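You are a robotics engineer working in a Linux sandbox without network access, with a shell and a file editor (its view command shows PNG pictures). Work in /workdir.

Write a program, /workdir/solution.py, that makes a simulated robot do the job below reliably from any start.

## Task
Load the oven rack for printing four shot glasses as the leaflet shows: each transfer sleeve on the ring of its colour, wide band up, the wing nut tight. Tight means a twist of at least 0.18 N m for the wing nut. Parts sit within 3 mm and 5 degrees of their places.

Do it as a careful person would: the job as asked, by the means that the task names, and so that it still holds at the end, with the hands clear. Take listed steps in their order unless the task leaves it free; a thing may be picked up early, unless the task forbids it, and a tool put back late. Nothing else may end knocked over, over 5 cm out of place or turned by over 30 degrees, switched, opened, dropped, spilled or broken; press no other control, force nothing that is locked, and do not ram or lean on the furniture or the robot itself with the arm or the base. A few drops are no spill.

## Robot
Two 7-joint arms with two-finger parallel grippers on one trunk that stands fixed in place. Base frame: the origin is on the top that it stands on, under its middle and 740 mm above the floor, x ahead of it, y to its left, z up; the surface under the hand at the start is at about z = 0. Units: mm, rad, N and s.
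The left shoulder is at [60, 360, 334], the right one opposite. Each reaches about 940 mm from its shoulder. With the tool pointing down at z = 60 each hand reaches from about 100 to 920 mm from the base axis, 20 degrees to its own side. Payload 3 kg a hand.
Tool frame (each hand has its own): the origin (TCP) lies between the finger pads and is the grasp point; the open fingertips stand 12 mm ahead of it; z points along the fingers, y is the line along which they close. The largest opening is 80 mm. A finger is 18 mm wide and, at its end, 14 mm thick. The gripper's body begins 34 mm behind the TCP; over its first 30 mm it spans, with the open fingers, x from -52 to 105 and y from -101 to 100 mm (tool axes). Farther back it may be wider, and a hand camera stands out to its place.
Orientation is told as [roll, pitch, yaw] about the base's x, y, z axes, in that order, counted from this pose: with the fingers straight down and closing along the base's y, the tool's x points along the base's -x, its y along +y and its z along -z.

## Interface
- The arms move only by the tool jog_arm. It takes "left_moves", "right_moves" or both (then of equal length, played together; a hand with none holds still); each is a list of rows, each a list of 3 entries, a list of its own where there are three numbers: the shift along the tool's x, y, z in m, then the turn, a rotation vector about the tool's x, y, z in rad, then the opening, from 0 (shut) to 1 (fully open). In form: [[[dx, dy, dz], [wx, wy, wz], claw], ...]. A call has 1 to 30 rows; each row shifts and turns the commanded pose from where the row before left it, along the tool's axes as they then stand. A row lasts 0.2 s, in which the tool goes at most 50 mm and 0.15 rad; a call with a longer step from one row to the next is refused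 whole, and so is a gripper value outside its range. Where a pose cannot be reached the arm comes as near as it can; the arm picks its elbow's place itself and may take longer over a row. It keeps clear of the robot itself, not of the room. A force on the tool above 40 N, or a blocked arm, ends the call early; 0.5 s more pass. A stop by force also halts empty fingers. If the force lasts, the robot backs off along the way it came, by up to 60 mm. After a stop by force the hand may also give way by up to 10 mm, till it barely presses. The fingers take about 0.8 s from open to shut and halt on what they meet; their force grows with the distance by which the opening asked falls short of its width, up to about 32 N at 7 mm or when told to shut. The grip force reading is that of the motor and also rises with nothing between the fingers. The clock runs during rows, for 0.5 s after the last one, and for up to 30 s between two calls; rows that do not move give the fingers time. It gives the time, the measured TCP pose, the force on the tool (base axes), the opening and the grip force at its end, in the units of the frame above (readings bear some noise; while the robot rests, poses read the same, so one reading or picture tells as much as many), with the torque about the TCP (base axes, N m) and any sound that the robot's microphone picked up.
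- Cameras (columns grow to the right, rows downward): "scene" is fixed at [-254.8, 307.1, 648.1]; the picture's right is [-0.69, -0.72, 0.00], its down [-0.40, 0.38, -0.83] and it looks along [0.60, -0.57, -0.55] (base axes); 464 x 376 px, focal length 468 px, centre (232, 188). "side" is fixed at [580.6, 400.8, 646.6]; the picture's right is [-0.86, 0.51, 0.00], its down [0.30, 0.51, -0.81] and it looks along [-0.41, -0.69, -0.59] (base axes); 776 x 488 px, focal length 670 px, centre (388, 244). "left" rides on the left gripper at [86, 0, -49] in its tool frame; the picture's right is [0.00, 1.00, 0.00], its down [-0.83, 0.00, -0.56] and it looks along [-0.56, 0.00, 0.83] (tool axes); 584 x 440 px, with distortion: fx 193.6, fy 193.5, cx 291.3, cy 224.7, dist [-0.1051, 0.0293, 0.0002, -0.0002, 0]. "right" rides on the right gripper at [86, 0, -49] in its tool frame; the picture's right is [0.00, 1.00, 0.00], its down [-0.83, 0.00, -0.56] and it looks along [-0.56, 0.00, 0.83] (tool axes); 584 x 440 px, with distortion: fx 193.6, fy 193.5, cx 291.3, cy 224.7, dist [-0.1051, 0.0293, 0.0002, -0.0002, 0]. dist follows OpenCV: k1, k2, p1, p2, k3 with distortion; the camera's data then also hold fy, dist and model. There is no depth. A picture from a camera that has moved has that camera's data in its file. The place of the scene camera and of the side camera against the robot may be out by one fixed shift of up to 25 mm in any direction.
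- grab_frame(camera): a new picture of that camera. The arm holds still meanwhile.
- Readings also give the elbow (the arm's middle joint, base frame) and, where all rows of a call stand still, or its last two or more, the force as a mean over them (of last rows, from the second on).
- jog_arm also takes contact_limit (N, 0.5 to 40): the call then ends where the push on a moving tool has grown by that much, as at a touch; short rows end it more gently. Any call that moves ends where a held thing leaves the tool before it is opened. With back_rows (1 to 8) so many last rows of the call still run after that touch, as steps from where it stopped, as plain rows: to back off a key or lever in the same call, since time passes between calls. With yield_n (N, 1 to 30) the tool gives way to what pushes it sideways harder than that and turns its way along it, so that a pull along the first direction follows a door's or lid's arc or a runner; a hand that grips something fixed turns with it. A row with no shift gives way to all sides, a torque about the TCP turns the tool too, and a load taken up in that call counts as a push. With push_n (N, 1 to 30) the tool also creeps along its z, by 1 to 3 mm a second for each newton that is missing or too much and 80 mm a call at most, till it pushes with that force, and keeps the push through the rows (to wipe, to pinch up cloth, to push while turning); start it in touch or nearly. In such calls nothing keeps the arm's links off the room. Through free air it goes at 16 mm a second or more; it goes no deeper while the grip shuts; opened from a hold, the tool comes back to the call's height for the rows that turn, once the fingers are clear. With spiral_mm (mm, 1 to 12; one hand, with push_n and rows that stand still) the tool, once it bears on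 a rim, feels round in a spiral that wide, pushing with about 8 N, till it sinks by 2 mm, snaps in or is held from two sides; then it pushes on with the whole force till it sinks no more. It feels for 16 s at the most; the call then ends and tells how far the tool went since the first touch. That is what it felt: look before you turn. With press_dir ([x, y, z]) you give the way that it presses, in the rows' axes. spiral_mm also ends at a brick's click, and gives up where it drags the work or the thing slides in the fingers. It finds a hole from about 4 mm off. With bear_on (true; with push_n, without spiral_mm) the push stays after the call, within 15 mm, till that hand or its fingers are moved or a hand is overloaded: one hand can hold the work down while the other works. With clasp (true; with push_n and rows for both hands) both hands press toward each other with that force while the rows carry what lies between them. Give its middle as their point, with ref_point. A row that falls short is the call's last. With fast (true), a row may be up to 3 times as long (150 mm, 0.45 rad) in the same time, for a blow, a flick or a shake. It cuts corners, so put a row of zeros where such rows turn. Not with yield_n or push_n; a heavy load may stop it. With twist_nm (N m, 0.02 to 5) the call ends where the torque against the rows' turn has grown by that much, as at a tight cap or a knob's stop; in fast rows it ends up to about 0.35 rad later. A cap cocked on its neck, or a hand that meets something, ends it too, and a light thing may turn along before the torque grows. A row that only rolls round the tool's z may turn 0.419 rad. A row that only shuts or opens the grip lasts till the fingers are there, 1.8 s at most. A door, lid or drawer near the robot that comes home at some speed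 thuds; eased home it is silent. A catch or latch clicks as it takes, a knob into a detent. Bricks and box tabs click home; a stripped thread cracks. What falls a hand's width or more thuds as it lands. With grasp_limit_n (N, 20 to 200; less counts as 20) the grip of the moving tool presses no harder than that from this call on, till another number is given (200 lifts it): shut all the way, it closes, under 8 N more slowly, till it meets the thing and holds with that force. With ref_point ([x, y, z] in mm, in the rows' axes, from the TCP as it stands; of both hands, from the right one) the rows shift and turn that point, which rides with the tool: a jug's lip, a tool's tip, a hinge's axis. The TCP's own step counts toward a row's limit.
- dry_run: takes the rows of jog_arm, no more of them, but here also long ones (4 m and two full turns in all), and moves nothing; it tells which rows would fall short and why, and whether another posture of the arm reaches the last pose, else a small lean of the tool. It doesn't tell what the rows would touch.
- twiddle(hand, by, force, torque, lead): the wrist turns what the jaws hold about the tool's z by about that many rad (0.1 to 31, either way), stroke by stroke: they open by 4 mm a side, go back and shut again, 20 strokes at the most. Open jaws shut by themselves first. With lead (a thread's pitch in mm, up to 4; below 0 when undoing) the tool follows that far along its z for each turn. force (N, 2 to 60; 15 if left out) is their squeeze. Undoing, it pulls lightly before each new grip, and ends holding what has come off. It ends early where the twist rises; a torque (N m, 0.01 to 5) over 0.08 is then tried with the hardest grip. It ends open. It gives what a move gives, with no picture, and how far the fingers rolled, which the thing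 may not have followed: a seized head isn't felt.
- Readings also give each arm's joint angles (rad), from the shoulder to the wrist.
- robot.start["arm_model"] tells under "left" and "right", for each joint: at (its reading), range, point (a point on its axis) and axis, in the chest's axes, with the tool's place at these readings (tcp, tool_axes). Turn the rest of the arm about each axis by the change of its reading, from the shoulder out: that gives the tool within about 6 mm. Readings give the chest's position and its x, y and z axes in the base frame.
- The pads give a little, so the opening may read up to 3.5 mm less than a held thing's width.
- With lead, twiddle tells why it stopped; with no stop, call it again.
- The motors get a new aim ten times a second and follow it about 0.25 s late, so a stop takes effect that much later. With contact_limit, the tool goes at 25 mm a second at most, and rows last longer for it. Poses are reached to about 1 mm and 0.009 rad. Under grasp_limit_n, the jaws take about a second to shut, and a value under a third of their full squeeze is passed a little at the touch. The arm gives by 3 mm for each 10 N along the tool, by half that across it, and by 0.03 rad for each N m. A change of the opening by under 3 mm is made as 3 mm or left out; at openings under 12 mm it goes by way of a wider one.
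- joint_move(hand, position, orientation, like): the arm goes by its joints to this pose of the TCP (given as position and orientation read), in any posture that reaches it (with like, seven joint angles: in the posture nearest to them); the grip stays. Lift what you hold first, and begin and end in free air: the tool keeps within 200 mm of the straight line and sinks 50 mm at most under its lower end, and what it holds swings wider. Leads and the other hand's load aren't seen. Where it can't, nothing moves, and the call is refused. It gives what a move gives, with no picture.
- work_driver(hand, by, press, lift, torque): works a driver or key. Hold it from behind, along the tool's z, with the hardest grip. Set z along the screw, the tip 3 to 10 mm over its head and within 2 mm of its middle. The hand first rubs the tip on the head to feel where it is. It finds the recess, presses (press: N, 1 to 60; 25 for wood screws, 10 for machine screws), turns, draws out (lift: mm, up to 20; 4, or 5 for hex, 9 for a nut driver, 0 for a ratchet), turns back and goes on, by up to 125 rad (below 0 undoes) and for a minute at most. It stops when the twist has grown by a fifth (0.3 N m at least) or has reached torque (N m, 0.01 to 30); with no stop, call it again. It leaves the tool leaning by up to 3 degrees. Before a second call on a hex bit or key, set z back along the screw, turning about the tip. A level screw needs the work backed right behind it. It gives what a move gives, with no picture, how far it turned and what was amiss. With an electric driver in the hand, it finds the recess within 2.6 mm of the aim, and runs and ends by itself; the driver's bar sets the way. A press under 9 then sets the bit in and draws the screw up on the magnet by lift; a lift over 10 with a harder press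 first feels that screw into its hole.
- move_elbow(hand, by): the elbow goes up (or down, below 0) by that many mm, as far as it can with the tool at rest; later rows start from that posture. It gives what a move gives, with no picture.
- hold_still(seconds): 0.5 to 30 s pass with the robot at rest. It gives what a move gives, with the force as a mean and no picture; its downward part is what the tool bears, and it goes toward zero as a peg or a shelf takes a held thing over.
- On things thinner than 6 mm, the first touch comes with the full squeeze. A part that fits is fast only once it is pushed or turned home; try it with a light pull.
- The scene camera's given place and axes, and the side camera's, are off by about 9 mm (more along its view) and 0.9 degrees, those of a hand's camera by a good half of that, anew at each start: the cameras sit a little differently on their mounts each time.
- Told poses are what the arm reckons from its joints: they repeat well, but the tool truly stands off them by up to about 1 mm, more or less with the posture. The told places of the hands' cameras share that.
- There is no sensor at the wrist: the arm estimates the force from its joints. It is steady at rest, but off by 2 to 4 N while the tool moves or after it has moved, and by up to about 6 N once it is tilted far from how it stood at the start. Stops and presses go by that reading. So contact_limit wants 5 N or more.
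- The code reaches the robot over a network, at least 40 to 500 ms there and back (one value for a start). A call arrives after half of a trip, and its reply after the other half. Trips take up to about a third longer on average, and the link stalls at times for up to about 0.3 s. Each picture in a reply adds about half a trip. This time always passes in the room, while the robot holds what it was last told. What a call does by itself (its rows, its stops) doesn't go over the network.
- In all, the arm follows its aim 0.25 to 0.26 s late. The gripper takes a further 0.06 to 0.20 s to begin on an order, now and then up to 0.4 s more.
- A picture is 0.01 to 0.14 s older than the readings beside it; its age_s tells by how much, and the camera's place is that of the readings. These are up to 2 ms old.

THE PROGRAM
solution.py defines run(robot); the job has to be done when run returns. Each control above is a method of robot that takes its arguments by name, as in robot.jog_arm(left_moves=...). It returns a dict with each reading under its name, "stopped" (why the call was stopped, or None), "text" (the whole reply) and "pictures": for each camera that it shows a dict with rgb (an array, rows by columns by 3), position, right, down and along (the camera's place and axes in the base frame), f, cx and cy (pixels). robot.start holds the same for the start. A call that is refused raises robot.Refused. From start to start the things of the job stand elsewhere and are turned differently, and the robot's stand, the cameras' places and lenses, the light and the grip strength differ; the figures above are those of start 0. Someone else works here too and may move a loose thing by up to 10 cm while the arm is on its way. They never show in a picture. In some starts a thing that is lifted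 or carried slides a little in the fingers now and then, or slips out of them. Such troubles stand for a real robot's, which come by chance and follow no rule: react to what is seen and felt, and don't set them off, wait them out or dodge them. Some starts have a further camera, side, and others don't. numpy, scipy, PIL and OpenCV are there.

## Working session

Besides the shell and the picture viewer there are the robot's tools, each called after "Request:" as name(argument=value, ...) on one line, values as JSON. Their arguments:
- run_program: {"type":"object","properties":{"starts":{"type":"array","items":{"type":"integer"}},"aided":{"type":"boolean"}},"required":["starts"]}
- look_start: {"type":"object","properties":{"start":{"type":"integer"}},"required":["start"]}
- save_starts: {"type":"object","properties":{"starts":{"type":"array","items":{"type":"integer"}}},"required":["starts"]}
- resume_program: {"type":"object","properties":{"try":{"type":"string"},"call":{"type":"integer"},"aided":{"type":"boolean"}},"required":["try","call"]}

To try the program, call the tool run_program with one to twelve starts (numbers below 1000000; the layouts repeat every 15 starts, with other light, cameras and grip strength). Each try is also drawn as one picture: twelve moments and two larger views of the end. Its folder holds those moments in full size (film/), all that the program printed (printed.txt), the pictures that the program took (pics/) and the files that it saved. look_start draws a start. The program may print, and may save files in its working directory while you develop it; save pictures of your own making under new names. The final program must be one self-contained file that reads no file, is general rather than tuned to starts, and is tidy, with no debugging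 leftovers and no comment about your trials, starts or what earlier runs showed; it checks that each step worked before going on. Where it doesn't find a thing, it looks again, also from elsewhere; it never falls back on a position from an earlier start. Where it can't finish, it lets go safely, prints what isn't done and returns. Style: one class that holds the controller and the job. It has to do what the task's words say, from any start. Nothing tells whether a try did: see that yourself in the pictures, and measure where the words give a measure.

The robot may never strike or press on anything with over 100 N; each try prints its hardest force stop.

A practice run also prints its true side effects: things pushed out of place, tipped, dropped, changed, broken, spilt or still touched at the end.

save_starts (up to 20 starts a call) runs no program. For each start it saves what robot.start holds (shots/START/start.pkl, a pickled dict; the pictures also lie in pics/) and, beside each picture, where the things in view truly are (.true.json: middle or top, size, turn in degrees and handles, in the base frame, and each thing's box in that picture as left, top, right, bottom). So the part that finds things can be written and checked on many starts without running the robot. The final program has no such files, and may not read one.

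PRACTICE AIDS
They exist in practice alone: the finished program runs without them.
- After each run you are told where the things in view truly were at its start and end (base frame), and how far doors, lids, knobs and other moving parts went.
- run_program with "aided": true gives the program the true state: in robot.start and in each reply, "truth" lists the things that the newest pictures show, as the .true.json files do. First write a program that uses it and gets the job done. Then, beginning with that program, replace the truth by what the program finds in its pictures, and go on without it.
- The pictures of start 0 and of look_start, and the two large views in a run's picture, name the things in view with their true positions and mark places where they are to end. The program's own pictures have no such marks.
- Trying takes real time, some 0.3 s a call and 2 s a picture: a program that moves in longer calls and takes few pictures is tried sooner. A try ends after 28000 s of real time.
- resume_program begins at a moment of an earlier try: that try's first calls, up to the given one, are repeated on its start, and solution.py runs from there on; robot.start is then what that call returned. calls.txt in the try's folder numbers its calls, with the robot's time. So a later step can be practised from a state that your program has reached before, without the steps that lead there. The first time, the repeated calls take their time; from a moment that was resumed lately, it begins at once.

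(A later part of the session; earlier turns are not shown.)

Request:
run_program(starts=[0,1,3,4,6,7,8,10], aided=true)

```text
start 0: the program ran to its end; ended at 341 s after 170 calls; force stops 0; side effects: none; picture: runs/039_start0/film.png
truly, at the start (base frame, mm): oven rack middle [234.0, -286.0, 59.0], turned -90.0 degrees; white shot glass middle [179.0, -428.0, 40.0], turned -70.0 degrees; sunrise transfer sleeve middle [370.0, -455.0, 37.0], turned -89.0 degrees; silicone wrap middle [223.0, -147.0, 32.0], turned -76.0 degrees; white shot glass middle [292.0, -414.0, 40.0], turned -76.0 degrees; flower transfer sleeve middle [160.0, -494.0, 37.0], turned -84.0 degrees; silicone wrap middle [106.0, -93.0, 32.0], turned -85.0 degrees; white shot glass middle [446.0, -367.0, 40.0], turned -96.0 degrees; mountain transfer sleeve middle [464.0, -524.0, 37.0], turned -86.0 degrees; silicone wrap middle [299.0, -148.0, 32.0], turned -80.0 degrees; white shot glass middle [371.0, -392.0, 40.0], turned -81.0 degrees; wave transfer sleeve middle [302.0, -522.0, 37.0], turned -15.0 degrees; silicone wrap middle [275.0, -54.0, 32.0], turned -96.0 degrees; hold-down cross middle [456.0, -108.0, 8.0], turned -102.0 degrees; wing nut middle [369.0, -242.0, 11.0], turned -18.0 degrees; shipping label middle [412.0, 35.0, 75.0], turned -90.0 degrees
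truly, at the end (base frame, mm): oven rack middle [255.0, -265.0, 59.0], turned -90.0 degrees; white shot glass middle [179.0, -428.0, 40.0], turned -70.0 degrees; sunrise transfer sleeve middle [370.0, -455.0, 37.0], turned -89.0 degrees; silicone wrap middle [223.0, -147.0, 32.0], turned -76.0 degrees; white shot glass middle [292.0, -414.0, 40.0], turned -76.0 degrees; flower transfer sleeve middle [160.0, -494.0, 37.0], turned -84.0 degrees; silicone wrap middle [460.0, -445.0, 32.0], turned -29.0 degrees; white shot glass middle [446.0, -367.0, 40.0], turned -96.0 degrees; mountain transfer sleeve middle [464.0, -524.0, 37.0], turned -86.0 degrees; silicone wrap middle [299.0, -148.0, 32.0], turned -80.0 degrees; white shot glass middle [371.0, -392.0, 40.0], turned -81.0 degrees; wave transfer sleeve middle [302.0, -522.0, 37.0], turned -15.0 degrees; silicone wrap middle [460.0, -294.0, 32.0], turned -93.0 degrees; hold-down cross middle [456.0, -108.0, 8.0], turned -102.0 degrees; wing nut middle [255.0, -265.0, 122.0], turned -167.0 degrees; shot glass box middle [298.0, 50.0, 23.0], turned -88.0 degrees

start 1: the program ran to its end; ended at 426 s after 189 calls; force stops 0; side effects: none; picture: runs/039_start1/film.png
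truly, at the start (base frame, mm): oven rack middle [291.0, -398.0, 59.0], turned -94.0 degrees; white shot glass middle [159.0, -516.0, 40.0], turned -101.0 degrees; sunrise transfer sleeve middle [362.0, -618.0, 37.0], turned -89.0 degrees; silicone wrap middle [179.0, -243.0, 32.0], turned -71.0 degrees; white shot glass middle [236.0, -532.0, 40.0], turned -91.0 degrees; silicone wrap middle [209.0, -144.0, 32.0], turned -96.0 degrees; white shot glass middle [436.0, -427.0, 40.0], turned -63.0 degrees; mountain transfer sleeve middle [437.0, -595.0, 37.0], turned -39.0 degrees; silicone wrap middle [299.0, -257.0, 32.0], turned -101.0 degrees; white shot glass middle [454.0, -502.0, 40.0], turned -60.0 degrees; wave transfer sleeve middle [303.0, -536.0, 37.0], turned -28.0 degrees; silicone wrap middle [289.0, -176.0, 32.0], turned -61.0 degrees; hold-down cross middle [426.0, -220.0, 8.0], turned -96.0 degrees; wing nut middle [439.0, -345.0, 11.0], turned 4.0 degrees; leaflet middle [601.0, -415.0, 139.0], turned -92.0 degrees; shipping label middle [412.0, -65.0, 75.0], turned -90.0 degrees
truly, at the end (base frame, mm): oven rack middle [291.0, -398.0, 59.0], turned -94.0 degrees; white shot glass middle [159.0, -516.0, 40.0], turned -101.0 degrees; sunrise transfer sleeve middle [362.0, -618.0, 37.0], turned -89.0 degrees; silicone wrap middle [179.0, -243.0, 32.0], turned -71.0 degrees; white shot glass middle [236.0, -532.0, 40.0], turned -91.0 degrees; flower transfer sleeve middle [109.0, -588.0, 37.0], turned -101.0 degrees; silicone wrap middle [209.0, -144.0, 32.0], turned -96.0 degrees; white shot glass middle [436.0, -427.0, 40.0], turned -63.0 degrees; mountain transfer sleeve middle [437.0, -595.0, 37.0], turned -39.0 degrees; silicone wrap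 middle [299.0, -257.0, 32.0], turned -101.0 degrees; white shot glass middle [454.0, -502.0, 40.0], turned -60.0 degrees; wave transfer sleeve middle [303.0, -536.0, 37.0], turned -28.0 degrees; silicone wrap middle [289.0, -176.0, 32.0], turned -61.0 degrees; hold-down cross middle [426.0, -220.0, 8.0], turned -96.0 degrees; wing nut middle [402.0, -331.0, 9.0], turned 169.0 degrees; leaflet middle [601.0, -415.0, 139.0], turned -92.0 degrees

start 3: the program ran to its end; ended at 394 s after 202 calls; force stops 0; side effects: none; picture: runs/039_start3/film.png
truly, at the start (base frame, mm): oven rack middle [261.0, -397.0, 59.0], turned -90.0 degrees; white shot glass middle [131.0, -512.0, 40.0], turned -127.0 degrees; sunrise transfer sleeve middle [359.0, -591.0, 37.0], turned -79.0 degrees; silicone wrap middle [229.0, -237.0, 32.0], turned -90.0 degrees; white shot glass middle [383.0, -430.0, 40.0], turned -91.0 degrees; flower transfer sleeve middle [209.0, -601.0, 37.0], turned -93.0 degrees; silicone wrap middle [117.0, -171.0, 32.0], turned -60.0 degrees; white shot glass middle [466.0, -409.0, 40.0], turned -71.0 degrees; mountain transfer sleeve middle [452.0, -551.0, 37.0], turned -60.0 degrees; silicone wrap middle [317.0, -263.0, 32.0], turned -82.0 degrees; white shot glass middle [450.0, -477.0, 40.0], turned -73.0 degrees; wave transfer sleeve middle [277.0, -615.0, 37.0], turned -49.0 degrees; silicone wrap middle [287.0, -151.0, 32.0], turned -73.0 degrees; hold-down cross middle [435.0, -229.0, 8.0], turned -83.0 degrees; wing nut middle [451.0, -331.0, 11.0], turned -10.0 degrees; shipping label middle [412.0, -65.0, 75.0], turned -90.0 degrees
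truly, at the end (base frame, mm): oven rack middle [273.0, -381.0, 59.0], turned -90.0 degrees; white shot glass middle [131.0, -512.0, 40.0], turned -127.0 degrees; sunrise transfer sleeve middle [359.0, -591.0, 37.0], turned -79.0 degrees; silicone wrap middle [229.0, -237.0, 32.0], turned -90.0 degrees; white shot glass middle [383.0, -430.0, 40.0], turned -91.0 degrees; flower transfer sleeve middle [209.0, -601.0, 37.0], turned -93.0 degrees; silicone wrap middle [117.0, -171.0, 32.0], turned -60.0 degrees; white shot glass middle [466.0, -409.0, 40.0], turned -71.0 degrees; mountain transfer sleeve middle [452.0, -551.0, 37.0], turned -60.0 degrees; silicone wrap middle [317.0, -263.0, 32.0], turned -82.0 degrees; white shot glass middle [450.0, -477.0, 40.0], turned -73.0 degrees; wave transfer sleeve middle [277.0, -615.0, 37.0], turned -49.0 degrees; silicone wrap middle [287.0, -151.0, 32.0], turned -73.0 degrees; hold-down cross middle [435.0, -229.0, 8.0], turned -83.0 degrees; wing nut middle [416.0, -304.0, 9.0], turned 175.0 degrees; shipping label middle [412.0, -65.0, 75.0], turned -90.0 degrees

start 4: the program ran to its end; ended at 407 s after 203 calls; force stops 0; side effects: none; picture: runs/039_start4/film.png
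truly, at the start (base frame, mm): oven rack middle [269.0, -400.0, 59.0], turned -92.0 degrees; white shot glass middle [128.0, -497.0, 40.0], turned -79.0 degrees; sunrise transfer sleeve middle [359.0, -607.0, 37.0], turned -94.0 degrees; silicone wrap middle [179.0, -263.0, 32.0], turned -100.0 degrees; white shot glass middle [286.0, -529.0, 40.0], turned -88.0 degrees; flower transfer sleeve middle [182.0, -627.0, 37.0], turned -102.0 degrees; silicone wrap middle [157.0, -143.0, 32.0], turned -91.0 degrees; white shot glass middle [407.0, -419.0, 40.0], turned -115.0 degrees; mountain transfer sleeve middle [449.0, -632.0, 37.0], turned -52.0 degrees; silicone wrap middle [277.0, -240.0, 32.0], turned -84.0 degrees; white shot glass middle [423.0, -515.0, 40.0], turned -64.0 degrees; wave transfer sleeve middle [347.0, -531.0, 37.0], turned -15.0 degrees; silicone wrap middle [268.0, -150.0, 32.0], turned -83.0 degrees; hold-down cross middle [422.0, -206.0, 8.0], turned -87.0 degrees; wing nut middle [445.0, -322.0, 11.0], turned -28.0 degrees; shipping label middle [412.0, -65.0, 75.0], turned -90.0 degrees
truly, at the end (base frame, mm): oven rack middle [286.0, -394.0, 59.0], turned -93.0 degrees; white shot glass middle [128.0, -497.0, 40.0], turned -79.0 degrees; sunrise transfer sleeve middle [359.0, -607.0, 37.0], turned -94.0 degrees; silicone wrap middle [179.0, -263.0, 32.0], turned -100.0 degrees; white shot glass middle [286.0, -529.0, 40.0], turned -88.0 degrees; flower transfer sleeve middle [182.0, -627.0, 37.0], turned -102.0 degrees; silicone wrap middle [157.0, -143.0, 32.0], turned -91.0 degrees; white shot glass middle [407.0, -419.0, 40.0], turned -115.0 degrees; mountain transfer sleeve middle [449.0, -632.0, 37.0], turned -52.0 degrees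; silicone wrap middle [277.0, -240.0, 32.0], turned -84.0 degrees; white shot glass middle [423.0, -515.0, 40.0], turned -64.0 degrees; wave transfer sleeve middle [347.0, -531.0, 37.0], turned -15.0 degrees; silicone wrap middle [268.0, -150.0, 32.0], turned -83.0 degrees; hold-down cross middle [422.0, -206.0, 8.0], turned -87.0 degrees; wing nut middle [412.0, -301.0, 11.0], turned 160.0 degrees; leaflet middle [590.0, -362.0, 139.0], turned -92.0 degrees

start 6: the program ran to its end; ended at 473 s after 237 calls; force stops 0; side effects: none; picture: runs/039_start6/film.png
truly, at the start (base frame, mm): oven rack middle [237.0, -397.0, 59.0], turned -85.0 degrees; white shot glass middle [224.0, -534.0, 40.0], turned -97.0 degrees; sunrise transfer sleeve middle [365.0, -624.0, 37.0], turned -108.0 degrees; silicone wrap middle [176.0, -252.0, 32.0], turned -97.0 degrees; white shot glass middle [294.0, -531.0, 40.0], turned -83.0 degrees; silicone wrap middle [234.0, -159.0, 32.0], turned -95.0 degrees; white shot glass middle [403.0, -406.0, 40.0], turned -85.0 degrees; mountain transfer sleeve middle [450.0, -617.0, 37.0], turned -38.0 degrees; silicone wrap middle [266.0, -240.0, 32.0], turned -107.0 degrees; white shot glass middle [394.0, -498.0, 40.0], turned -88.0 degrees; wave transfer sleeve middle [260.0, -609.0, 37.0], turned -50.0 degrees; silicone wrap middle [305.0, -165.0, 32.0], turned -90.0 degrees; hold-down cross middle [414.0, -226.0, 8.0], turned -96.0 degrees; wing nut middle [445.0, -345.0, 11.0], turned -17.0 degrees; leaflet middle [595.0, -361.0, 139.0], turned -87.0 degrees; shipping label middle [412.0, -65.0, 75.0], turned -90.0 degrees
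truly, at the end (base frame, mm): oven rack middle [278.0, -397.0, 59.0], turned -85.0 degrees; white shot glass middle [224.0, -534.0, 40.0], turned -97.0 degrees; sunrise transfer sleeve middle [365.0, -624.0, 37.0], turned -108.0 degrees; silicone wrap middle [176.0, -252.0, 32.0], turned -97.0 degrees; white shot glass middle [294.0, -531.0, 40.0], turned -83.0 degrees; flower transfer sleeve middle [156.0, -561.0, 37.0], turned -49.0 degrees; silicone wrap middle [234.0, -159.0, 32.0], turned -95.0 degrees; white shot glass middle [403.0, -406.0, 40.0], turned -85.0 degrees; mountain transfer sleeve middle [450.0, -617.0, 37.0], turned -38.0 degrees; silicone wrap middle [266.0, -240.0, 32.0], turned -107.0 degrees; white shot glass middle [394.0, -498.0, 40.0], turned -88.0 degrees; wave transfer sleeve middle [260.0, -609.0, 37.0], turned -50.0 degrees; silicone wrap middle [305.0, -165.0, 32.0], turned -90.0 degrees; hold-down cross middle [415.0, -234.0, 8.0], turned -107.0 degrees; wing nut middle [395.0, -262.0, 9.0], turned -157.0 degrees; leaflet middle [595.0, -361.0, 139.0], turned -87.0 degrees

start 7: the program ran to its end; ended at 425 s after 197 calls; force stops 0; side effects: none; picture: runs/039_start7/film.png
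truly, at the start (base frame, mm): oven rack middle [255.0, -291.0, 59.0], turned -81.0 degrees; white shot glass middle [211.0, -423.0, 40.0], turned -88.0 degrees; sunrise transfer sleeve middle [434.0, -406.0, 37.0], turned -114.0 degrees; silicone wrap middle [104.0, -204.0, 32.0], turned -76.0 degrees; white shot glass middle [290.0, -426.0, 40.0], turned -90.0 degrees; flower transfer sleeve middle [181.0, -501.0, 37.0], turned -49.0 degrees; silicone wrap middle [118.0, -63.0, 32.0], turned -85.0 degrees; white shot glass middle [441.0, -341.0, 40.0], turned -79.0 degrees; mountain transfer sleeve middle [371.0, -494.0, 37.0], turned -80.0 degrees; silicone wrap middle [346.0, -138.0, 32.0], turned -78.0 degrees; white shot glass middle [509.0, -333.0, 40.0], turned -90.0 degrees; wave transfer sleeve middle [265.0, -536.0, 37.0], turned -31.0 degrees; silicone wrap middle [250.0, -89.0, 32.0], turned -108.0 degrees; hold-down cross middle [461.0, -130.0, 8.0], turned -85.0 degrees; wing nut middle [424.0, -261.0, 11.0], turned -49.0 degrees; leaflet middle [628.0, -232.0, 139.0], turned -90.0 degrees
truly, at the end (base frame, mm): oven rack middle [272.0, -291.0, 59.0], turned -82.0 degrees; white shot glass middle [211.0, -423.0, 40.0], turned -88.0 degrees; sunrise transfer sleeve middle [434.0, -406.0, 37.0], turned -114.0 degrees; silicone wrap middle [104.0, -204.0, 32.0], turned -76.0 degrees; white shot glass middle [290.0, -426.0, 40.0], turned -90.0 degrees; flower transfer sleeve middle [181.0, -501.0, 37.0], turned -49.0 degrees; silicone wrap middle [118.0, -63.0, 32.0], turned -85.0 degrees; white shot glass middle [441.0, -341.0, 40.0], turned -79.0 degrees; mountain transfer sleeve middle [371.0, -494.0, 37.0], turned -80.0 degrees; silicone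 wrap middle [346.0, -138.0, 32.0], turned -78.0 degrees; white shot glass middle [509.0, -333.0, 40.0], turned -90.0 degrees; wave transfer sleeve middle [265.0, -536.0, 37.0], turned -31.0 degrees; silicone wrap middle [250.0, -89.0, 32.0], turned -108.0 degrees; hold-down cross middle [461.0, -130.0, 8.0], turned -85.0 degrees; wing nut middle [409.0, -212.0, 9.0], turned 137.0 degrees; shipping label middle [412.0, 35.0, 75.0], turned -90.0 degrees

start 8: the program ran to its end; ended at 441 s after 206 calls; force stops 0; side effects: none; picture: runs/039_start8/film.png
truly, at the start (base frame, mm): oven rack middle [238.0, -386.0, 59.0], turned -93.0 degrees; white shot glass middle [198.0, -528.0, 40.0], turned -104.0 degrees; sunrise transfer sleeve middle [295.0, -527.0, 37.0], turned -104.0 degrees; silicone wrap middle [226.0, -246.0, 32.0], turned -90.0 degrees; white shot glass middle [395.0, -438.0, 40.0], turned -116.0 degrees; silicone wrap middle [157.0, -185.0, 32.0], turned -89.0 degrees; white shot glass middle [475.0, -437.0, 40.0], turned -97.0 degrees; mountain transfer sleeve middle [501.0, -580.0, 37.0], turned -60.0 degrees; silicone wrap middle [306.0, -248.0, 32.0], turned -88.0 degrees; white shot glass middle [421.0, -504.0, 40.0], turned -109.0 degrees; wave transfer sleeve middle [330.0, -629.0, 37.0], turned -44.0 degrees; silicone wrap middle [259.0, -149.0, 32.0], turned -111.0 degrees; hold-down cross middle [437.0, -218.0, 8.0], turned -89.0 degrees; wing nut middle [412.0, -336.0, 11.0], turned -12.0 degrees; shipping label middle [412.0, -65.0, 75.0], turned -90.0 degrees; label feeder middle [438.0, -65.0, 38.0], turned -90.0 degrees
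truly, at the end (base frame, mm): oven rack middle [274.0, -369.0, 59.0], turned -93.0 degrees; white shot glass middle [198.0, -528.0, 40.0], turned -104.0 degrees; sunrise transfer sleeve middle [295.0, -527.0, 37.0], turned -104.0 degrees; silicone wrap middle [226.0, -246.0, 32.0], turned -90.0 degrees; white shot glass middle [395.0, -438.0, 40.0], turned -116.0 degrees; flower transfer sleeve middle [134.0, -516.0, 37.0], turned -87.0 degrees; silicone wrap middle [157.0, -185.0, 32.0], turned -89.0 degrees; white shot glass middle [475.0, -437.0, 40.0], turned -97.0 degrees; mountain transfer sleeve middle [501.0, -580.0, 37.0], turned -60.0 degrees; silicone wrap middle [306.0, -248.0, 32.0], turned -88.0 degrees; white shot glass middle [421.0, -504.0, 40.0], turned -109.0 degrees; wave transfer sleeve middle [330.0, -629.0, 37.0], turned -44.0 degrees; silicone wrap middle [259.0, -149.0, 32.0], turned -111.0 degrees; hold-down cross middle [437.0, -218.0, 8.0], turned -89.0 degrees; wing nut middle [354.0, -341.0, 14.0], turned 168.0 degrees; shipping label middle [412.0, -65.0, 75.0], turned -90.0 degrees

start 10: the program ran to its end; ended at 188 s after 120 calls; force stops 0; side effects: none; picture: runs/039_start10/film.png
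truly, at the start (base frame, mm): oven rack middle [257.0, -394.0, 59.0], turned -92.0 degrees; white shot glass middle [206.0, -523.0, 40.0], turned -79.0 degrees; sunrise transfer sleeve middle [365.0, -625.0, 37.0], turned -85.0 degrees; silicone wrap middle [221.0, -237.0, 32.0], turned -89.0 degrees; white shot glass middle [291.0, -518.0, 40.0], turned -91.0 degrees; flower transfer sleeve middle [149.0, -621.0, 37.0], turned -77.0 degrees; silicone wrap middle [134.0, -159.0, 32.0], turned -119.0 degrees; white shot glass middle [419.0, -455.0, 40.0], turned -86.0 degrees; mountain transfer sleeve middle [454.0, -584.0, 37.0], turned -35.0 degrees; silicone wrap middle [291.0, -247.0, 32.0], turned -89.0 degrees; white shot glass middle [431.0, -514.0, 40.0], turned -92.0 degrees; wave transfer sleeve middle [278.0, -574.0, 37.0], turned -2.0 degrees; silicone wrap middle [306.0, -158.0, 32.0], turned -79.0 degrees; hold-down cross middle [429.0, -227.0, 8.0], turned -93.0 degrees; wing nut middle [468.0, -380.0, 11.0], turned -31.0 degrees; leaflet middle [658.0, 175.0, 139.0], turned -90.0 degrees
truly, at the end (base frame, mm): oven rack middle [282.0, -383.0, 59.0], turned -91.0 degrees; white shot glass middle [206.0, -523.0, 40.0], turned -79.0 degrees; sunrise transfer sleeve middle [365.0, -625.0, 37.0], turned -85.0 degrees; silicone wrap middle [221.0, -237.0, 32.0], turned -89.0 degrees; white shot glass middle [291.0, -518.0, 40.0], turned -91.0 degrees; silicone wrap middle [134.0, -159.0, 32.0], turned -119.0 degrees; white shot glass middle [220.0, -160.0, 40.0], turned -101.0 degrees; mountain transfer sleeve middle [454.0, -584.0, 37.0], turned -35.0 degrees; silicone wrap middle [291.0, -247.0, 32.0], turned -89.0 degrees; white shot glass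 middle [431.0, -514.0, 40.0], turned -92.0 degrees; wave transfer sleeve middle [278.0, -574.0, 37.0], turned -2.0 degrees; silicone wrap middle [306.0, -158.0, 32.0], turned -79.0 degrees; hold-down cross middle [429.0, -227.0, 8.0], turned -93.0 degrees; wing nut middle [282.0, -383.0, 122.0], turned 105.0 degrees; leaflet middle [626.0, -352.0, 139.0], turned -86.0 degrees; shipping label middle [412.0, -65.0, 75.0], turned -90.0 degrees
```

```bash
cd /workdir; ls runs | tail -30; for d in runs/039_start*; do echo == $d; cut -c1-220 $d/printed.txt | tail -8; done
```

```text
036_start5
036_start8
037_start100
037_start101
037_start102
037_start103
037_start104
037_start105
037_start106
037_start107
037_start108
037_start109
037_start110
037_start111
038_start0
038_start1
038_start11
038_start3
038_start4
038_start6
038_start7
038_start9
039_start0
039_start1
039_start10
039_start3
039_start4
039_start6
039_start7
039_start8
== runs/039_start0
== runs/039_start1
== runs/039_start10
== runs/039_start3
== runs/039_start4
== runs/039_start6
== runs/039_start7
== runs/039_start8
```

```bash
cd /workdir; wc -l src/*; cat tmp/exp_nut.py; cat dev/hook.py | head -120
```

```text
  110 src/a_head.py
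  187 src/b_math.py
  270 src/b_see.py
   13 src/c_init.py
  265 src/c_see.py
  246 src/d_move.py
  512 src/e_job.py
    4 src/f_tail.py
 1607 total
for hand in SIDE:
    x.hand = hand
    x.line(np.array([*x.pose()[0][:2], max(x.pose()[0][2], 380)]))
x.travel(PARKED); x.hand = 'right'; x.survey()
to = x.plan_rack_shift()
if to is not None: x.shift_rack(to)
part = next((p for p in x.parts if p.name == 'nut'), None)
hold = x.plan_transfer(part, thing('nut', part.foot, part.yaw))
if hold and x.fetch(part, hold):
    axes = attitude(hold.pick.yaw, hold.pitch - np.radians(25))
    x.line(part.foot + 130 * UP + (25, 0, 0), axes)
    x.grip(60); x.held = None
try:
    x.load_all('nut'); say('STEP done')
except Unfinished as e: say('STEP UNFINISHED', e)


# ---------- development hook ----------
import pickle, time, builtins, traceback, copy as _copy
np.set_printoptions(precision=2, suppress=True, linewidth=240)
_T = open('trace.txt', 'w')
def say(*a): builtins.print(*a, file=_T, flush=True)
def _brief(o):
    if isinstance(o, SimpleNamespace):
        if hasattr(o, 'rgb'): return 'view'
        if hasattr(o, 'name'): return '<%s%s %s y%.0f%s%s%s>' % (o.name, ':' + o.colour if getattr(o, 'colour', 0) else '', o.foot, np.degrees(o.yaw), ' tilt%.1f' % np.degrees(np.arccos(min(o.axes[2, 2], 1))) if o.axes[2, 2] < .99999 else '', ' q%.2f' % o.quality if hasattr(o, 'quality') else '', ' @' + o.seat if o.seat else '')
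        return '{' + ' '.join('%s=%s' % (k, _brief(v)) for k, v in vars(o).items() if k not in ('q',)) + '}'
    if isinstance(o, (list, tuple)): return '[' + ' '.join(map(_brief, o)) + ']' if len(o) < 6 else '[%d]' % len(o)
    if isinstance(o, np.ndarray): return str(o) if o.size < 10 and o.ndim < 2 else 'arr%s' % (o.shape,)
    if isinstance(o, (float, np.floating)): return '%.2f' % o
    return str(o)
class Rec:
    def __init__(s, r): s.r = r; s.Refused = r.Refused; s.start = r.start; s.n = 0; s.log = []; s.last = 'right'; s.seen = {}; s.truth = []; s.sounds = []
    def __getattr__(s, name):
        def f(**k):
            try: o = getattr(s.r, name)(**k)
            except s.r.Refused as e:
                say('      REFUSED', name, k.get('position'), str(e)[:160]); raise
            s.n += 1
            if name == 'grab_frame':
                c = s.ctl; s.truth = o.get('truth') or []
                s.log.append(dict(n=s.n, picture=o['pictures'][k['camera']], now={a: b for a, b in c.now.items() if a != 'pictures'}, truth=s.truth, stack=list(STACK),
                                  state=_copy.deepcopy({a: b for a, b in vars(c).items() if a not in ('robot', 'now')})))
                say('      #%d pic [%d]' % (s.n, len(s.log) - 1))
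                for t in [t for t in s.truth if 'yaw' in t and 'tilt' in t]:
                    old = s.seen.setdefault(t['name'], [])
                    if not any(length(np.subtract(t['centre'], p[0])) < 1.8 and abs(t['tilt'] - p[1]) < 2 for p in old):
                        if len(s.log) > 8: say('        TRUTH', t['name'], t['centre'], 'yaw', t['yaw'], 'tilt', t['tilt'], t['foot_top_z'])
                        old.append((t['centre'], t['tilt']))
            else:
                if name == 'dry_run': say('      dry', o.get('text')); return o
                h = k.get('hand') or ('left' if 'left_moves' in k else 'right' if 'right_moves' in k else s.last); s.last = h
                ex = {a: b for a, b in k.items() if a not in ('left_moves', 'right_moves', 'hand', 'position', 'orientation', 'like')}
                more = {a: b for a, b in o.items() if not a.startswith(('left', 'right', 'chest', 'stop')) and a not in ('t', 'stopped', 'text', 'pictures', 'truth')}
                say('      #%d %s %s t%.0f' % (s.n, name[:5], h[0], o['t']), o[h + '_position'], np.degrees(o[h + '_orientation']).round().astype(int).tolist(), 'F', o[h + '_force'], 'Tz', o[h + '_wrist_torque'][2], 'w', o[h + '_width'], o[h + '_finger_force'],
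                    *(['q', np.round(o[h + '_joint angles'], 1).tolist()] if 'like' in k else []), ex or '', ('STOP ' + str(o['stopped'])[:150]) if o['stopped'] else '', more or '')
            return o
        return f
STACK = []
def _wrap(name, fn):
    def g(self, *a, **k):
        if name in LOUD: say('%s> %s %s' % (' ' * len(STACK), name, ' '.join(map(_brief, a))))
        STACK.append(name); t = time.time()
        try: r = fn(self, *a, **k)
        finally: STACK.pop()
        if not (name == 'refit' and ('survey' in STACK or 'unchanged' in STACK)): say('%s< %s %s = %s%s' % (' ' * len(STACK), name, '' if name in LOUD else ' '.join(map(_brief, a)), _brief(r), ' (%.0fs)' % (time.time() - t) if time.time() - t > 3 else ''))
        return r
    return g
MUTE = set('in_place open_seats topness walls reading other_arm load roll pose joints jog line grip on_rack posts room_gap arm_ease postures strokes travel_ease route swing travel look blockers off_rack missing seats move_rack goal run has_slid carry_to hangs held_pose'.split())
LOUD = set('right_nut plan_next plan_clearing withdraw survey transfer fetch insert deliver tighten shift_rack relay set_down inspect'.split())
for _n, _f in list(vars(RackLoader).items()):
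    if callable(_f) and not _n.startswith('_') and _n not in MUTE: setattr(RackLoader, _n, _wrap(_n, _f))
RESUME = None
def run(robot):
    rec = Rec(robot); x = rec.ctl = RackLoader(rec); t = time.time()
    try:
        if RESUME:
            import base64; vars(x).update(pickle.loads(base64.b64decode(RESUME[0]))); rec.n = RESUME[1]; exec(RESUME[2], dict(globals(), x=x, rec=rec))
        else: x.run()
    except Exception: say(traceback.format_exc()); raise
    finally:
        say('END real %.0f s, robot %.0f s, %d calls, %d pics' % (time.time() - t, x.now['t'], rec.n, len(rec.log)))
        pickle.dump(rec.log, open('log.pkl', 'wb')); pickle.dump({a: b for a, b in vars(x).items() if a not in ('robot', 'now')}, open('state.pkl', 'wb'))
```

```bash
cd /workdir; cat src/a_head.py src/b_math.py src/c_init.py
```

```text
"""Loads the oven rack: glasses, transfer sleeves, wraps, hold-down cross, wing nut.

Lengths are in mm, angles in rad, places in the base frame.
"""
from copy import copy
from itertools import product
from types import SimpleNamespace

import cv2
import numpy as np
from scipy.spatial import cKDTree
from scipy.spatial.transform import Rotation

# The right arm. The left one is its mirror image in y, at the same joint angles.
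SIDE = {'right': 1., 'left': -1.}
OTHER = {'right': 'left', 'left': 'right'}
SHOULDER = np.array([60., -360., 334.])
UPPER_ARM = np.array([82.5, 0., 316.])
FOREARM = np.array([-82.5, 0., 384.])
WRIST_TO_TCP = np.array([-88., 0., 207.])
JOINT_LOW = np.array([-2.862, -1.728, -2.862, .105, -2.862, -.46, -3.648])
JOINT_HIGH = np.array([2.862, 1.728, 2.862, 3.037, 2.862, 3.124, 2.077])
PARKED = np.array([0., -.6, 0., 2., 0., 2.2, 0.])
AWAY = np.array([.15, -.7, 0., 1.5, 0., 2., 0.])
DOWN = np.diag([-1., 1., -1.])
UP = np.array([0., 0., 1.])

# Each link as runs of balls in its own frame: first ball, last ball (x, y, z, radius), count.
LINKS = [np.vstack([np.linspace(*run) for run in link]) for link in (
    [((0, 0, -320, 72), (0, 0, -215, 58), 4), ((-80, 0, -300, 75), (-30, 0, -260, 62), 2)],
    [((0, 0, -190, 56), (0, 0, -110, 56), 3), ((0, -20, -75, 56), (0, -72, 0, 57), 4),
     ((0, -40, 0, 56), (0, 0, 0, 56), 2)],
    [((0, 0, 190, 56), (0, 0, 110, 56), 3), ((0, 20, 75, 56), (0, 72, 0, 57), 4)],
    [((0, 0, 235, 56), (82.5, 56, 316, 56), 4)],
    [((0, -56, 0, 56), (0, -10, 0, 56), 2), ((-30, -35, 30, 56), (-82.5, 0, 120, 56), 4)],
    [((0, 0, -240, 56), (0, 20, -195, 50), 2), ((0, 55, -160, 40), (0, 88, -60, 36), 4),
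     ((0, 80, 0, 50), (0, 55, 0, 50), 2)],
    [((0, 0, 0, 50), (-88, 0, 0, 50), 4), ((-88, 0, -52, 46), (-88, 0, 25, 46), 3)],
    [((0, 0, -130, 46), (0, -60, -122, 25), 2), ((0, -72, -85, 31), (0, 75, -85, 31), 6),
     ((0, -77, -60, 25), (0, 77, -60, 25), 7), ((-37, 0, -62, 19), (-30, 0, -75, 24), 2),
     ((50, 0, -80, 10), (88, 0, -60, 20), 2)])]
PALM = np.vstack([np.linspace((x, -92, -42, 8.5), (x, 92, -42, 8.5), 13) for x in (-10, 10)]
                 + [np.linspace((-47, -12, -48, 6), (-47, 12, -48, 6), 3)])
FINGER = np.array([(-4, 7, 6, 7), (4, 7, 6, 7), (0, 8, -5, 9), (0, 14, -17, 10), (0, 17, -29, 10)], float)
MAST = np.vstack([np.linspace((0, 0, 90, 40), (-150, 0, 790, 45), 14), [(0, 0, 30, 60), (55, 0, 105, 40), (-145, 0, 920, 90)]])
# The hand and the arm's stand with the margins by which the robot keeps them apart.
HAND_ZONE = np.vstack([np.linspace((0, -75, -51, 49), (0, 75, -51, 49), 7), np.linspace((0, -47, -6, 39), (0, 47, -6, 39), 3)])
STAND_ZONE = np.vstack([np.linspace((73, -360, 70, 70), (73, -360, 110, 70), 3),
                        np.linspace((60, -360, 180, 51), (60, -360, 334, 51), 6)])
PADS = np.array([0., 0., 5.])
EYE = np.array([86., 0., -49.])
YAWS = np.arange(48) * np.pi / 24
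NO_BALLS = np.zeros((0, 4))

# The rack in its own frame.
PLATE, PLATE_HALF, RING_RADIUS, PEG_TOP, ROD_TOP = 8., 85., 36.8, 38., 118.
PEGS = {'blue': (43., 43.), 'green': (43., -43.), 'orange': (-43., 43.), 'pink': (-43., -43.)}
ROD_HOLD, RACK_PLAY = 106., 40.
NUT_SEAT, SNUG, TIGHT, ASKEW = 104., .2, .34, .044

# Seeing: the part of the picture above the gripper's body, the searched area, and chroma by colour.
FRAME = np.array([584., 408.])
AREA, CELL = (-20., 700., -760., 80.), 1.5
TINTS = {'blue': (-.48, .48), 'green': (-.67, -.25), 'orange': (.58, -.42), 'pink': (.72, .38), 'brass': (.25, -.8)}

# The widths, in pixels, of the rounds of a search for an outline.
SEARCH = (6, 4, 2.5, 1.5, 1.5)

# Heights on a sleeve: its wide band, and its picture, which the wrap covers.
BAND, MOTIF = (64., 68.), (30., 40., 50., 58.)

# Places of the hand camera (x, y, z) with the hand's yaw and pitch in degrees; those for the rack count from it.
HIGH_STATIONS = [(330, -430, 450, 0, 5), (270, -340, 450, 0, 8), (330, -250, 450, 0, 5), (290, -110, 450, 0, 10),
                 (240, -160, 420, 50, 34), (290, -290, 420, 0, 34), (390, -370, 420, 0, 32), (280, -450, 420, -35, 34)]
RACK_STATIONS = [(30, -40, 260, -45, 40), (90, 0, 250, 0, 52), (10, 0, 230, 0, 30), (30, 50, 260, 55, 40)]
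SPARE_STATIONS = [(230, -480, 300, 0, 34), (390, -480, 300, 0, 34), (420, -340, 300, 0, 34), (400, -200, 300, 0, 34),
                  (230, -170, 300, 45, 34)]
END_STATIONS = [(150, 210), (190, 310), (-150, 210), (-190, 310)]
# The wrist keeps ahead of this x. Posts stand in for what lies beyond the searched area or has not been looked at yet.
BEHIND = -110.
BEYOND = np.array([(230, 250, 170, 100), (450, 250, 170, 100), (720, 200, 130, 290), (720, 400, 130, 290)], float)
UNSEEN = np.array([(x, y, 50, 110 if x < 600 else 290) for x in range(180, 720, 90) for y in range(-640, 100, 90)], float)


def sort(height, radius, hold, opening, width, entry, seat, **more):
    """A sort of part. hold: the pads' height on it; entry, release, seat: heights of its foot on the rack."""
    usual = dict(aside=0., squeeze=0., release=seat, fold=len(YAWS), soft=False)
    return SimpleNamespace(height=height, radius=radius, hold=hold, opening=opening, width=width,
                           entry=entry, seat=seat, **{**usual, **more})


SORTS = {
    'glass': sort(80., 19., 70., 54., 37.3, PEG_TOP, PLATE),
    'sleeve': sort(74., 20.5, 66., 56., 41., 88., PLATE, squeeze=39.5, soft=True),
    'wrap': sort(64., 26., 58., 18., 6.3, 88., PLATE, aside=24., release=46., soft=True),
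    'cross': sort(16., 13., 16., 40., 25., ROD_TOP, 88., fold=4),
    'nut': sort(22., 9., 13., 34., 17., ROD_TOP, 111., fold=2)}

# Holds, the best first. On a standing part: the tool's pitch against it, in degrees. On a part that lies on its side:
# the pads' share of its height, and that pitch. There a wrap is taken across, not by its wall.
PITCHES = (34, 42, 26, 50, 15, 58, 0, 66, 76, 86, -10, -20)
LYING_HOLDS = ((.8, 68), (.8, 78), (.8, -50), (.8, -56), (.8, 88), (.65, -48), (.6, 80),
               (.5, 105), (.5, -75), (.2, 105), (.2, -90), (.2, 124), (.2, -105))
# Ways to turn a tipped nut: whether the hand faces against its lean, and the tool's pitch at taking and at setting down.
RIGHTINGS = ((1, -10, 58), (1, -20, 50), (0, 32, -36), (1, 8, 66), (1, 15, 15), (0, 15, 15), (1, 34, 34), (0, 34, 34))
ACROSS = dict(aside=0., opening=68., width=36., squeeze=36.)


class Unfinished(Exception):
    """The job cannot go on."""


def turn(axis, angle):
    """Rotation matrices about the x (0), y (1) or z (2) axis."""
    angle = np.asarray(angle, float)
    i, j = (axis + 1) % 3, (axis + 2) % 3
    matrix = np.zeros(angle.shape + (3, 3))
    matrix[..., axis, axis] = 1
    matrix[..., i, i] = matrix[..., j, j] = np.cos(angle)
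    matrix[..., j, i] = np.sin(angle)
    matrix[..., i, j] = -np.sin(angle)
    return matrix


def attitude(yaw, pitch):
    """Tool axes that close level; a positive pitch brings the hand camera over the TCP."""
    return turn(2, yaw) @ turn(1, pitch) @ DOWN


def apply(matrix, vector):
    return (matrix @ np.asarray(vector, float)[..., None])[..., 0]


def inverse(matrix):
    return np.swapaxes(matrix, -1, -2)


def fold(angle, period=2 * np.pi):
    return (angle + period / 2) % period - period / 2


def length(vector):
    return np.linalg.norm(vector, axis=-1)


def link_frames(q):
    """Axes and origin of the right arm's stand, six links and tool."""
    axes = [np.broadcast_to(np.eye(3), q.shape[:-1] + (3, 3))]
    for joint in range(7):
        axes.append(axes[-1] @ turn(2 - joint % 2, q[..., joint]))
    shoulder = np.broadcast_to(SHOULDER, q.shape[:-1] + (3,))
    elbow = shoulder + apply(axes[3], UPPER_ARM)
    wrist = elbow + apply(axes[4], FOREARM)
    tcp = wrist + apply(axes[6], WRIST_TO_TCP)
    return list(zip(axes, [shoulder] * 4 + [elbow, wrist, wrist, tcp]))


def tool_pose(hand, q):
    mirror = np.diag([1, SIDE[hand], 1])
    axes, tcp = link_frames(q)[7]
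    return tcp @ mirror, mirror @ axes @ mirror


def slack_of(q):
    return np.minimum(q - JOINT_LOW, JOINT_HIGH - q).min(-1)


def joint_angles(hand, tcp, axes, q7, wrist_branch, shoulder_branch):
    """Closed-form inverse kinematics; also the distance to the nearest joint limit (-1: no solution)."""
    mirror = np.diag([1, SIDE[hand], 1])
    axes6 = mirror @ axes @ mirror @ turn(2, -q7)
    span = tcp @ mirror - apply(axes6, WRIST_TO_TCP) - SHOULDER
    upper, fore = length(UPPER_ARM), length(FOREARM)
    bend = ((span ** 2).sum(-1) - upper ** 2 - fore ** 2) / (2 * upper * fore)
    q4 = np.arccos(np.clip(bend, -1, 1)) + np.arccos(UPPER_ARM[2] / upper) + np.arccos(FOREARM[2] / fore)
    span4, span6 = apply(turn(1, -q4), UPPER_ARM) + FOREARM, apply(inverse(axes6), span)
    tip = span4[..., 2] / np.hypot(span6[..., 0], span6[..., 2])
    q6 = np.arctan2(-span6[..., 0], span6[..., 2]) + wrist_branch * np.arccos(np.clip(tip, -1, 1))
    q6 = fold(q6 - 1.3) + 1.3
    span5 = apply(turn(1, q6), span6)
    q5 = fold(np.arctan2(span4[..., 1], span4[..., 0]) - np.arctan2(span5[..., 1], span5[..., 0]))
    axes3 = axes6 @ turn(1, -q6) @ turn(2, -q5) @ turn(1, -q4)
    q1 = np.arctan2(shoulder_branch * axes3[..., 1, 2], shoulder_branch * axes3[..., 0, 2])
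    q2 = shoulder_branch * np.arccos(np.clip(axes3[..., 2, 2], -1, 1))
    q3 = np.arctan2(shoulder_branch * axes3[..., 2, 1], -shoulder_branch * axes3[..., 2, 0])
    q = np.stack(np.broadcast_arrays(q1, q2, q3, q4, q5, q6, q7), -1)
    return q, np.where((abs(bend) < 1) & (abs(tip) < 1), slack_of(q), -1)


def glide(hand, q, shift):
    """The postures after a straight shift of the tool, which the robot makes with the least motion of its joints.

    Also their distance to the nearest joint limit on the way (-1: out of reach).
    """
    (axes, start), slack = link_frames(q)[7], np.inf
    for share in (.15, .35, .55, .75, .9, 1, 1):
        frames = link_frames(q)
        spin, tcp = axes @ inverse(frames[7][0]), frames[7][1]
        pivots = np.stack([link[..., 2 - joint % 2] for joint, (link, _) in enumerate(frames[1:])], -2)
        rates = np.concatenate([np.cross(pivots, np.stack([tcp - origin for _, origin in frames[1:]], -2)) / 300, pivots], -1)
        miss = np.concatenate([(start + share * shift * (1, SIDE[hand], 1) - tcp) / 300,
                               (spin - inverse(spin))[..., [2, 0, 1], [1, 2, 0]] / 2], -1)
        q = q + (rates @ np.linalg.solve(inverse(rates) @ rates + 1e-4 * np.eye(6), miss[..., None]))[..., 0]
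        slack = np.minimum(slack, slack_of(q))
    return q, np.where(length(miss) < .01, slack, -1)


def placed(balls, axes, origin):
    centres = balls[..., :3] @ inverse(axes) + origin[..., None, :]
    return np.concatenate([centres, np.broadcast_to(balls[..., 3:], centres.shape[:-1] + (1,))], -1)


def arm_balls(hand, q):
    return [placed(balls, *frame) * [1, SIDE[hand], 1, 1] for balls, frame in zip(LINKS, link_frames(q))]


def hand_balls(hand, opening):
    finger = FINGER + [0, opening / 2, 0, 0]
    return np.vstack([LINKS[7] * [1, SIDE[hand], 1, 1], PALM, finger, finger * [1, -1, 1, 1]])


def ball_gap(first, second):
    """The least distance between two sets of balls."""
    a, b = first[..., :3], second[..., :3]
    square = (a * a).sum(-1)[..., :, None] + (b * b).sum(-1)[..., None, :] - 2 * a @ inverse(b)
    return (np.sqrt(np.maximum(square, 0)) - first[..., :, None, 3] - second[..., None, :, 3]).min((-1, -2))


def post_gap(balls, posts):
    """The least distance between balls and upright posts (x, y, radius, top)."""
    balls, posts = balls.astype(np.float32), posts.astype(np.float32)
    beside = np.hypot(balls[..., None, 0] - posts[:, 0], balls[..., None, 1] - posts[:, 1]) - posts[:, 2]
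    above = balls[..., None, 2] - posts[:, 3]
    gap = np.hypot(np.maximum(beside, 0), np.maximum(above, 0)) + np.minimum(np.maximum(beside, above), 0)
    return (gap.min(-1, initial=1e3) - balls[..., 3]).min(-1)


def heading(yaw):
    return np.stack([np.cos(yaw), np.sin(yaw), np.zeros_like(yaw)], -1)


def part_balls(name):
    """A part as balls in its own frame, which has its origin at the foot."""
    if name == 'cross':
        return np.array([(0, 0, 6, 14)] + [(*heading(arm * np.pi / 2)[:2] * reach, 1, 9)
                                           for arm in range(4) for reach in (22, 36, 50, 64)])
    if name == 'nut':
        return np.array([(-14, 0, 14, 8), (0, 0, 9, 10), (14, 0, 14, 8)], float)
    height, radius = SORTS[name].height, SORTS[name].radius
    return np.linspace((0, 0, .6 * radius, radius), (0, 0, height - radius, radius), 4)


def balls_of(part):
    return placed(part_balls(part.name), part.axes, part.foot)


def thing(name, foot, yaw=0., lean=0., colour=False, seat=None):
    """A part or the rack. lean: a quarter turn if it lies on its side; seat: the ring or rod that it sits on."""
    return SimpleNamespace(name=name, foot=np.array(foot, float), yaw=yaw, lean=lean, axes=turn(2, yaw) @ turn(1, lean),
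                           colour=colour, seat=seat)


def lying(name, middle, yaw, colour=False):
    """A round part on its side on the table, with its top toward the yaw."""
    sort = SORTS[name]
    return thing(name, np.array([*middle[:2], sort.radius]) - heading(yaw) * sort.height / 2, yaw, np.pi / 2, colour)


def end_for_end(part):
    """A round part in the same place, the other way round."""
    other = copy(part)
    put(other, 2 * middle_of(part) - part.foot, part.axes @ turn(0, np.pi))
    return other


def middle_of(part):
    return part.foot + part.axes[:, 2] * SORTS[part.name].height / 2


def clear_height(part):
    """The height of its foot at which a part has left its place, or its peg or rod."""
    return SORTS[part.name].entry + 8 if part.seat else part.foot[2] + 25


def holds(part):
    """The ways to hold a part, the best first: how it is gripped, at which pitch, and by which wall."""
    sort = SORTS[part.name]
    grips = [(sort, pitch) for pitch in PITCHES]
    if part.lean:
        grips = [(SimpleNamespace(**{**vars(sort), **(ACROSS if sort.aside else {}), 'hold': share * sort.height}), pitch)
                 for share, pitch in LYING_HOLDS]
    return [SimpleNamespace(sort=grip, pitch=np.radians(pitch), side=side, rank=rank)
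            for rank, (grip, pitch) in enumerate(grips) for side in ((1, -1) if grip.aside else (0,))]


def put(item, foot, axes):
    item.foot, item.axes, item.yaw = foot, axes, np.arctan2(-axes[0, 1], axes[1, 1])


class RackLoader:
    """The controller and the job. One hand works at a time."""

    def __init__(self, robot):
        self.robot, self.now = robot, robot.start
        self.hand, self.held = 'right', None
        self.opening = {hand: 80. for hand in SIDE}
        self.mount = {hand: np.zeros(6) for hand in SIDE}
        self.random = np.random.default_rng(0)
        self.rack, self.parts, self.clutter, self.wall = None, [], UNSEEN, -570.
        self.shifted, self.ground, self.mishaps, self.leeway = np.zeros(2), np.zeros((0, 2)), [], 0.
```

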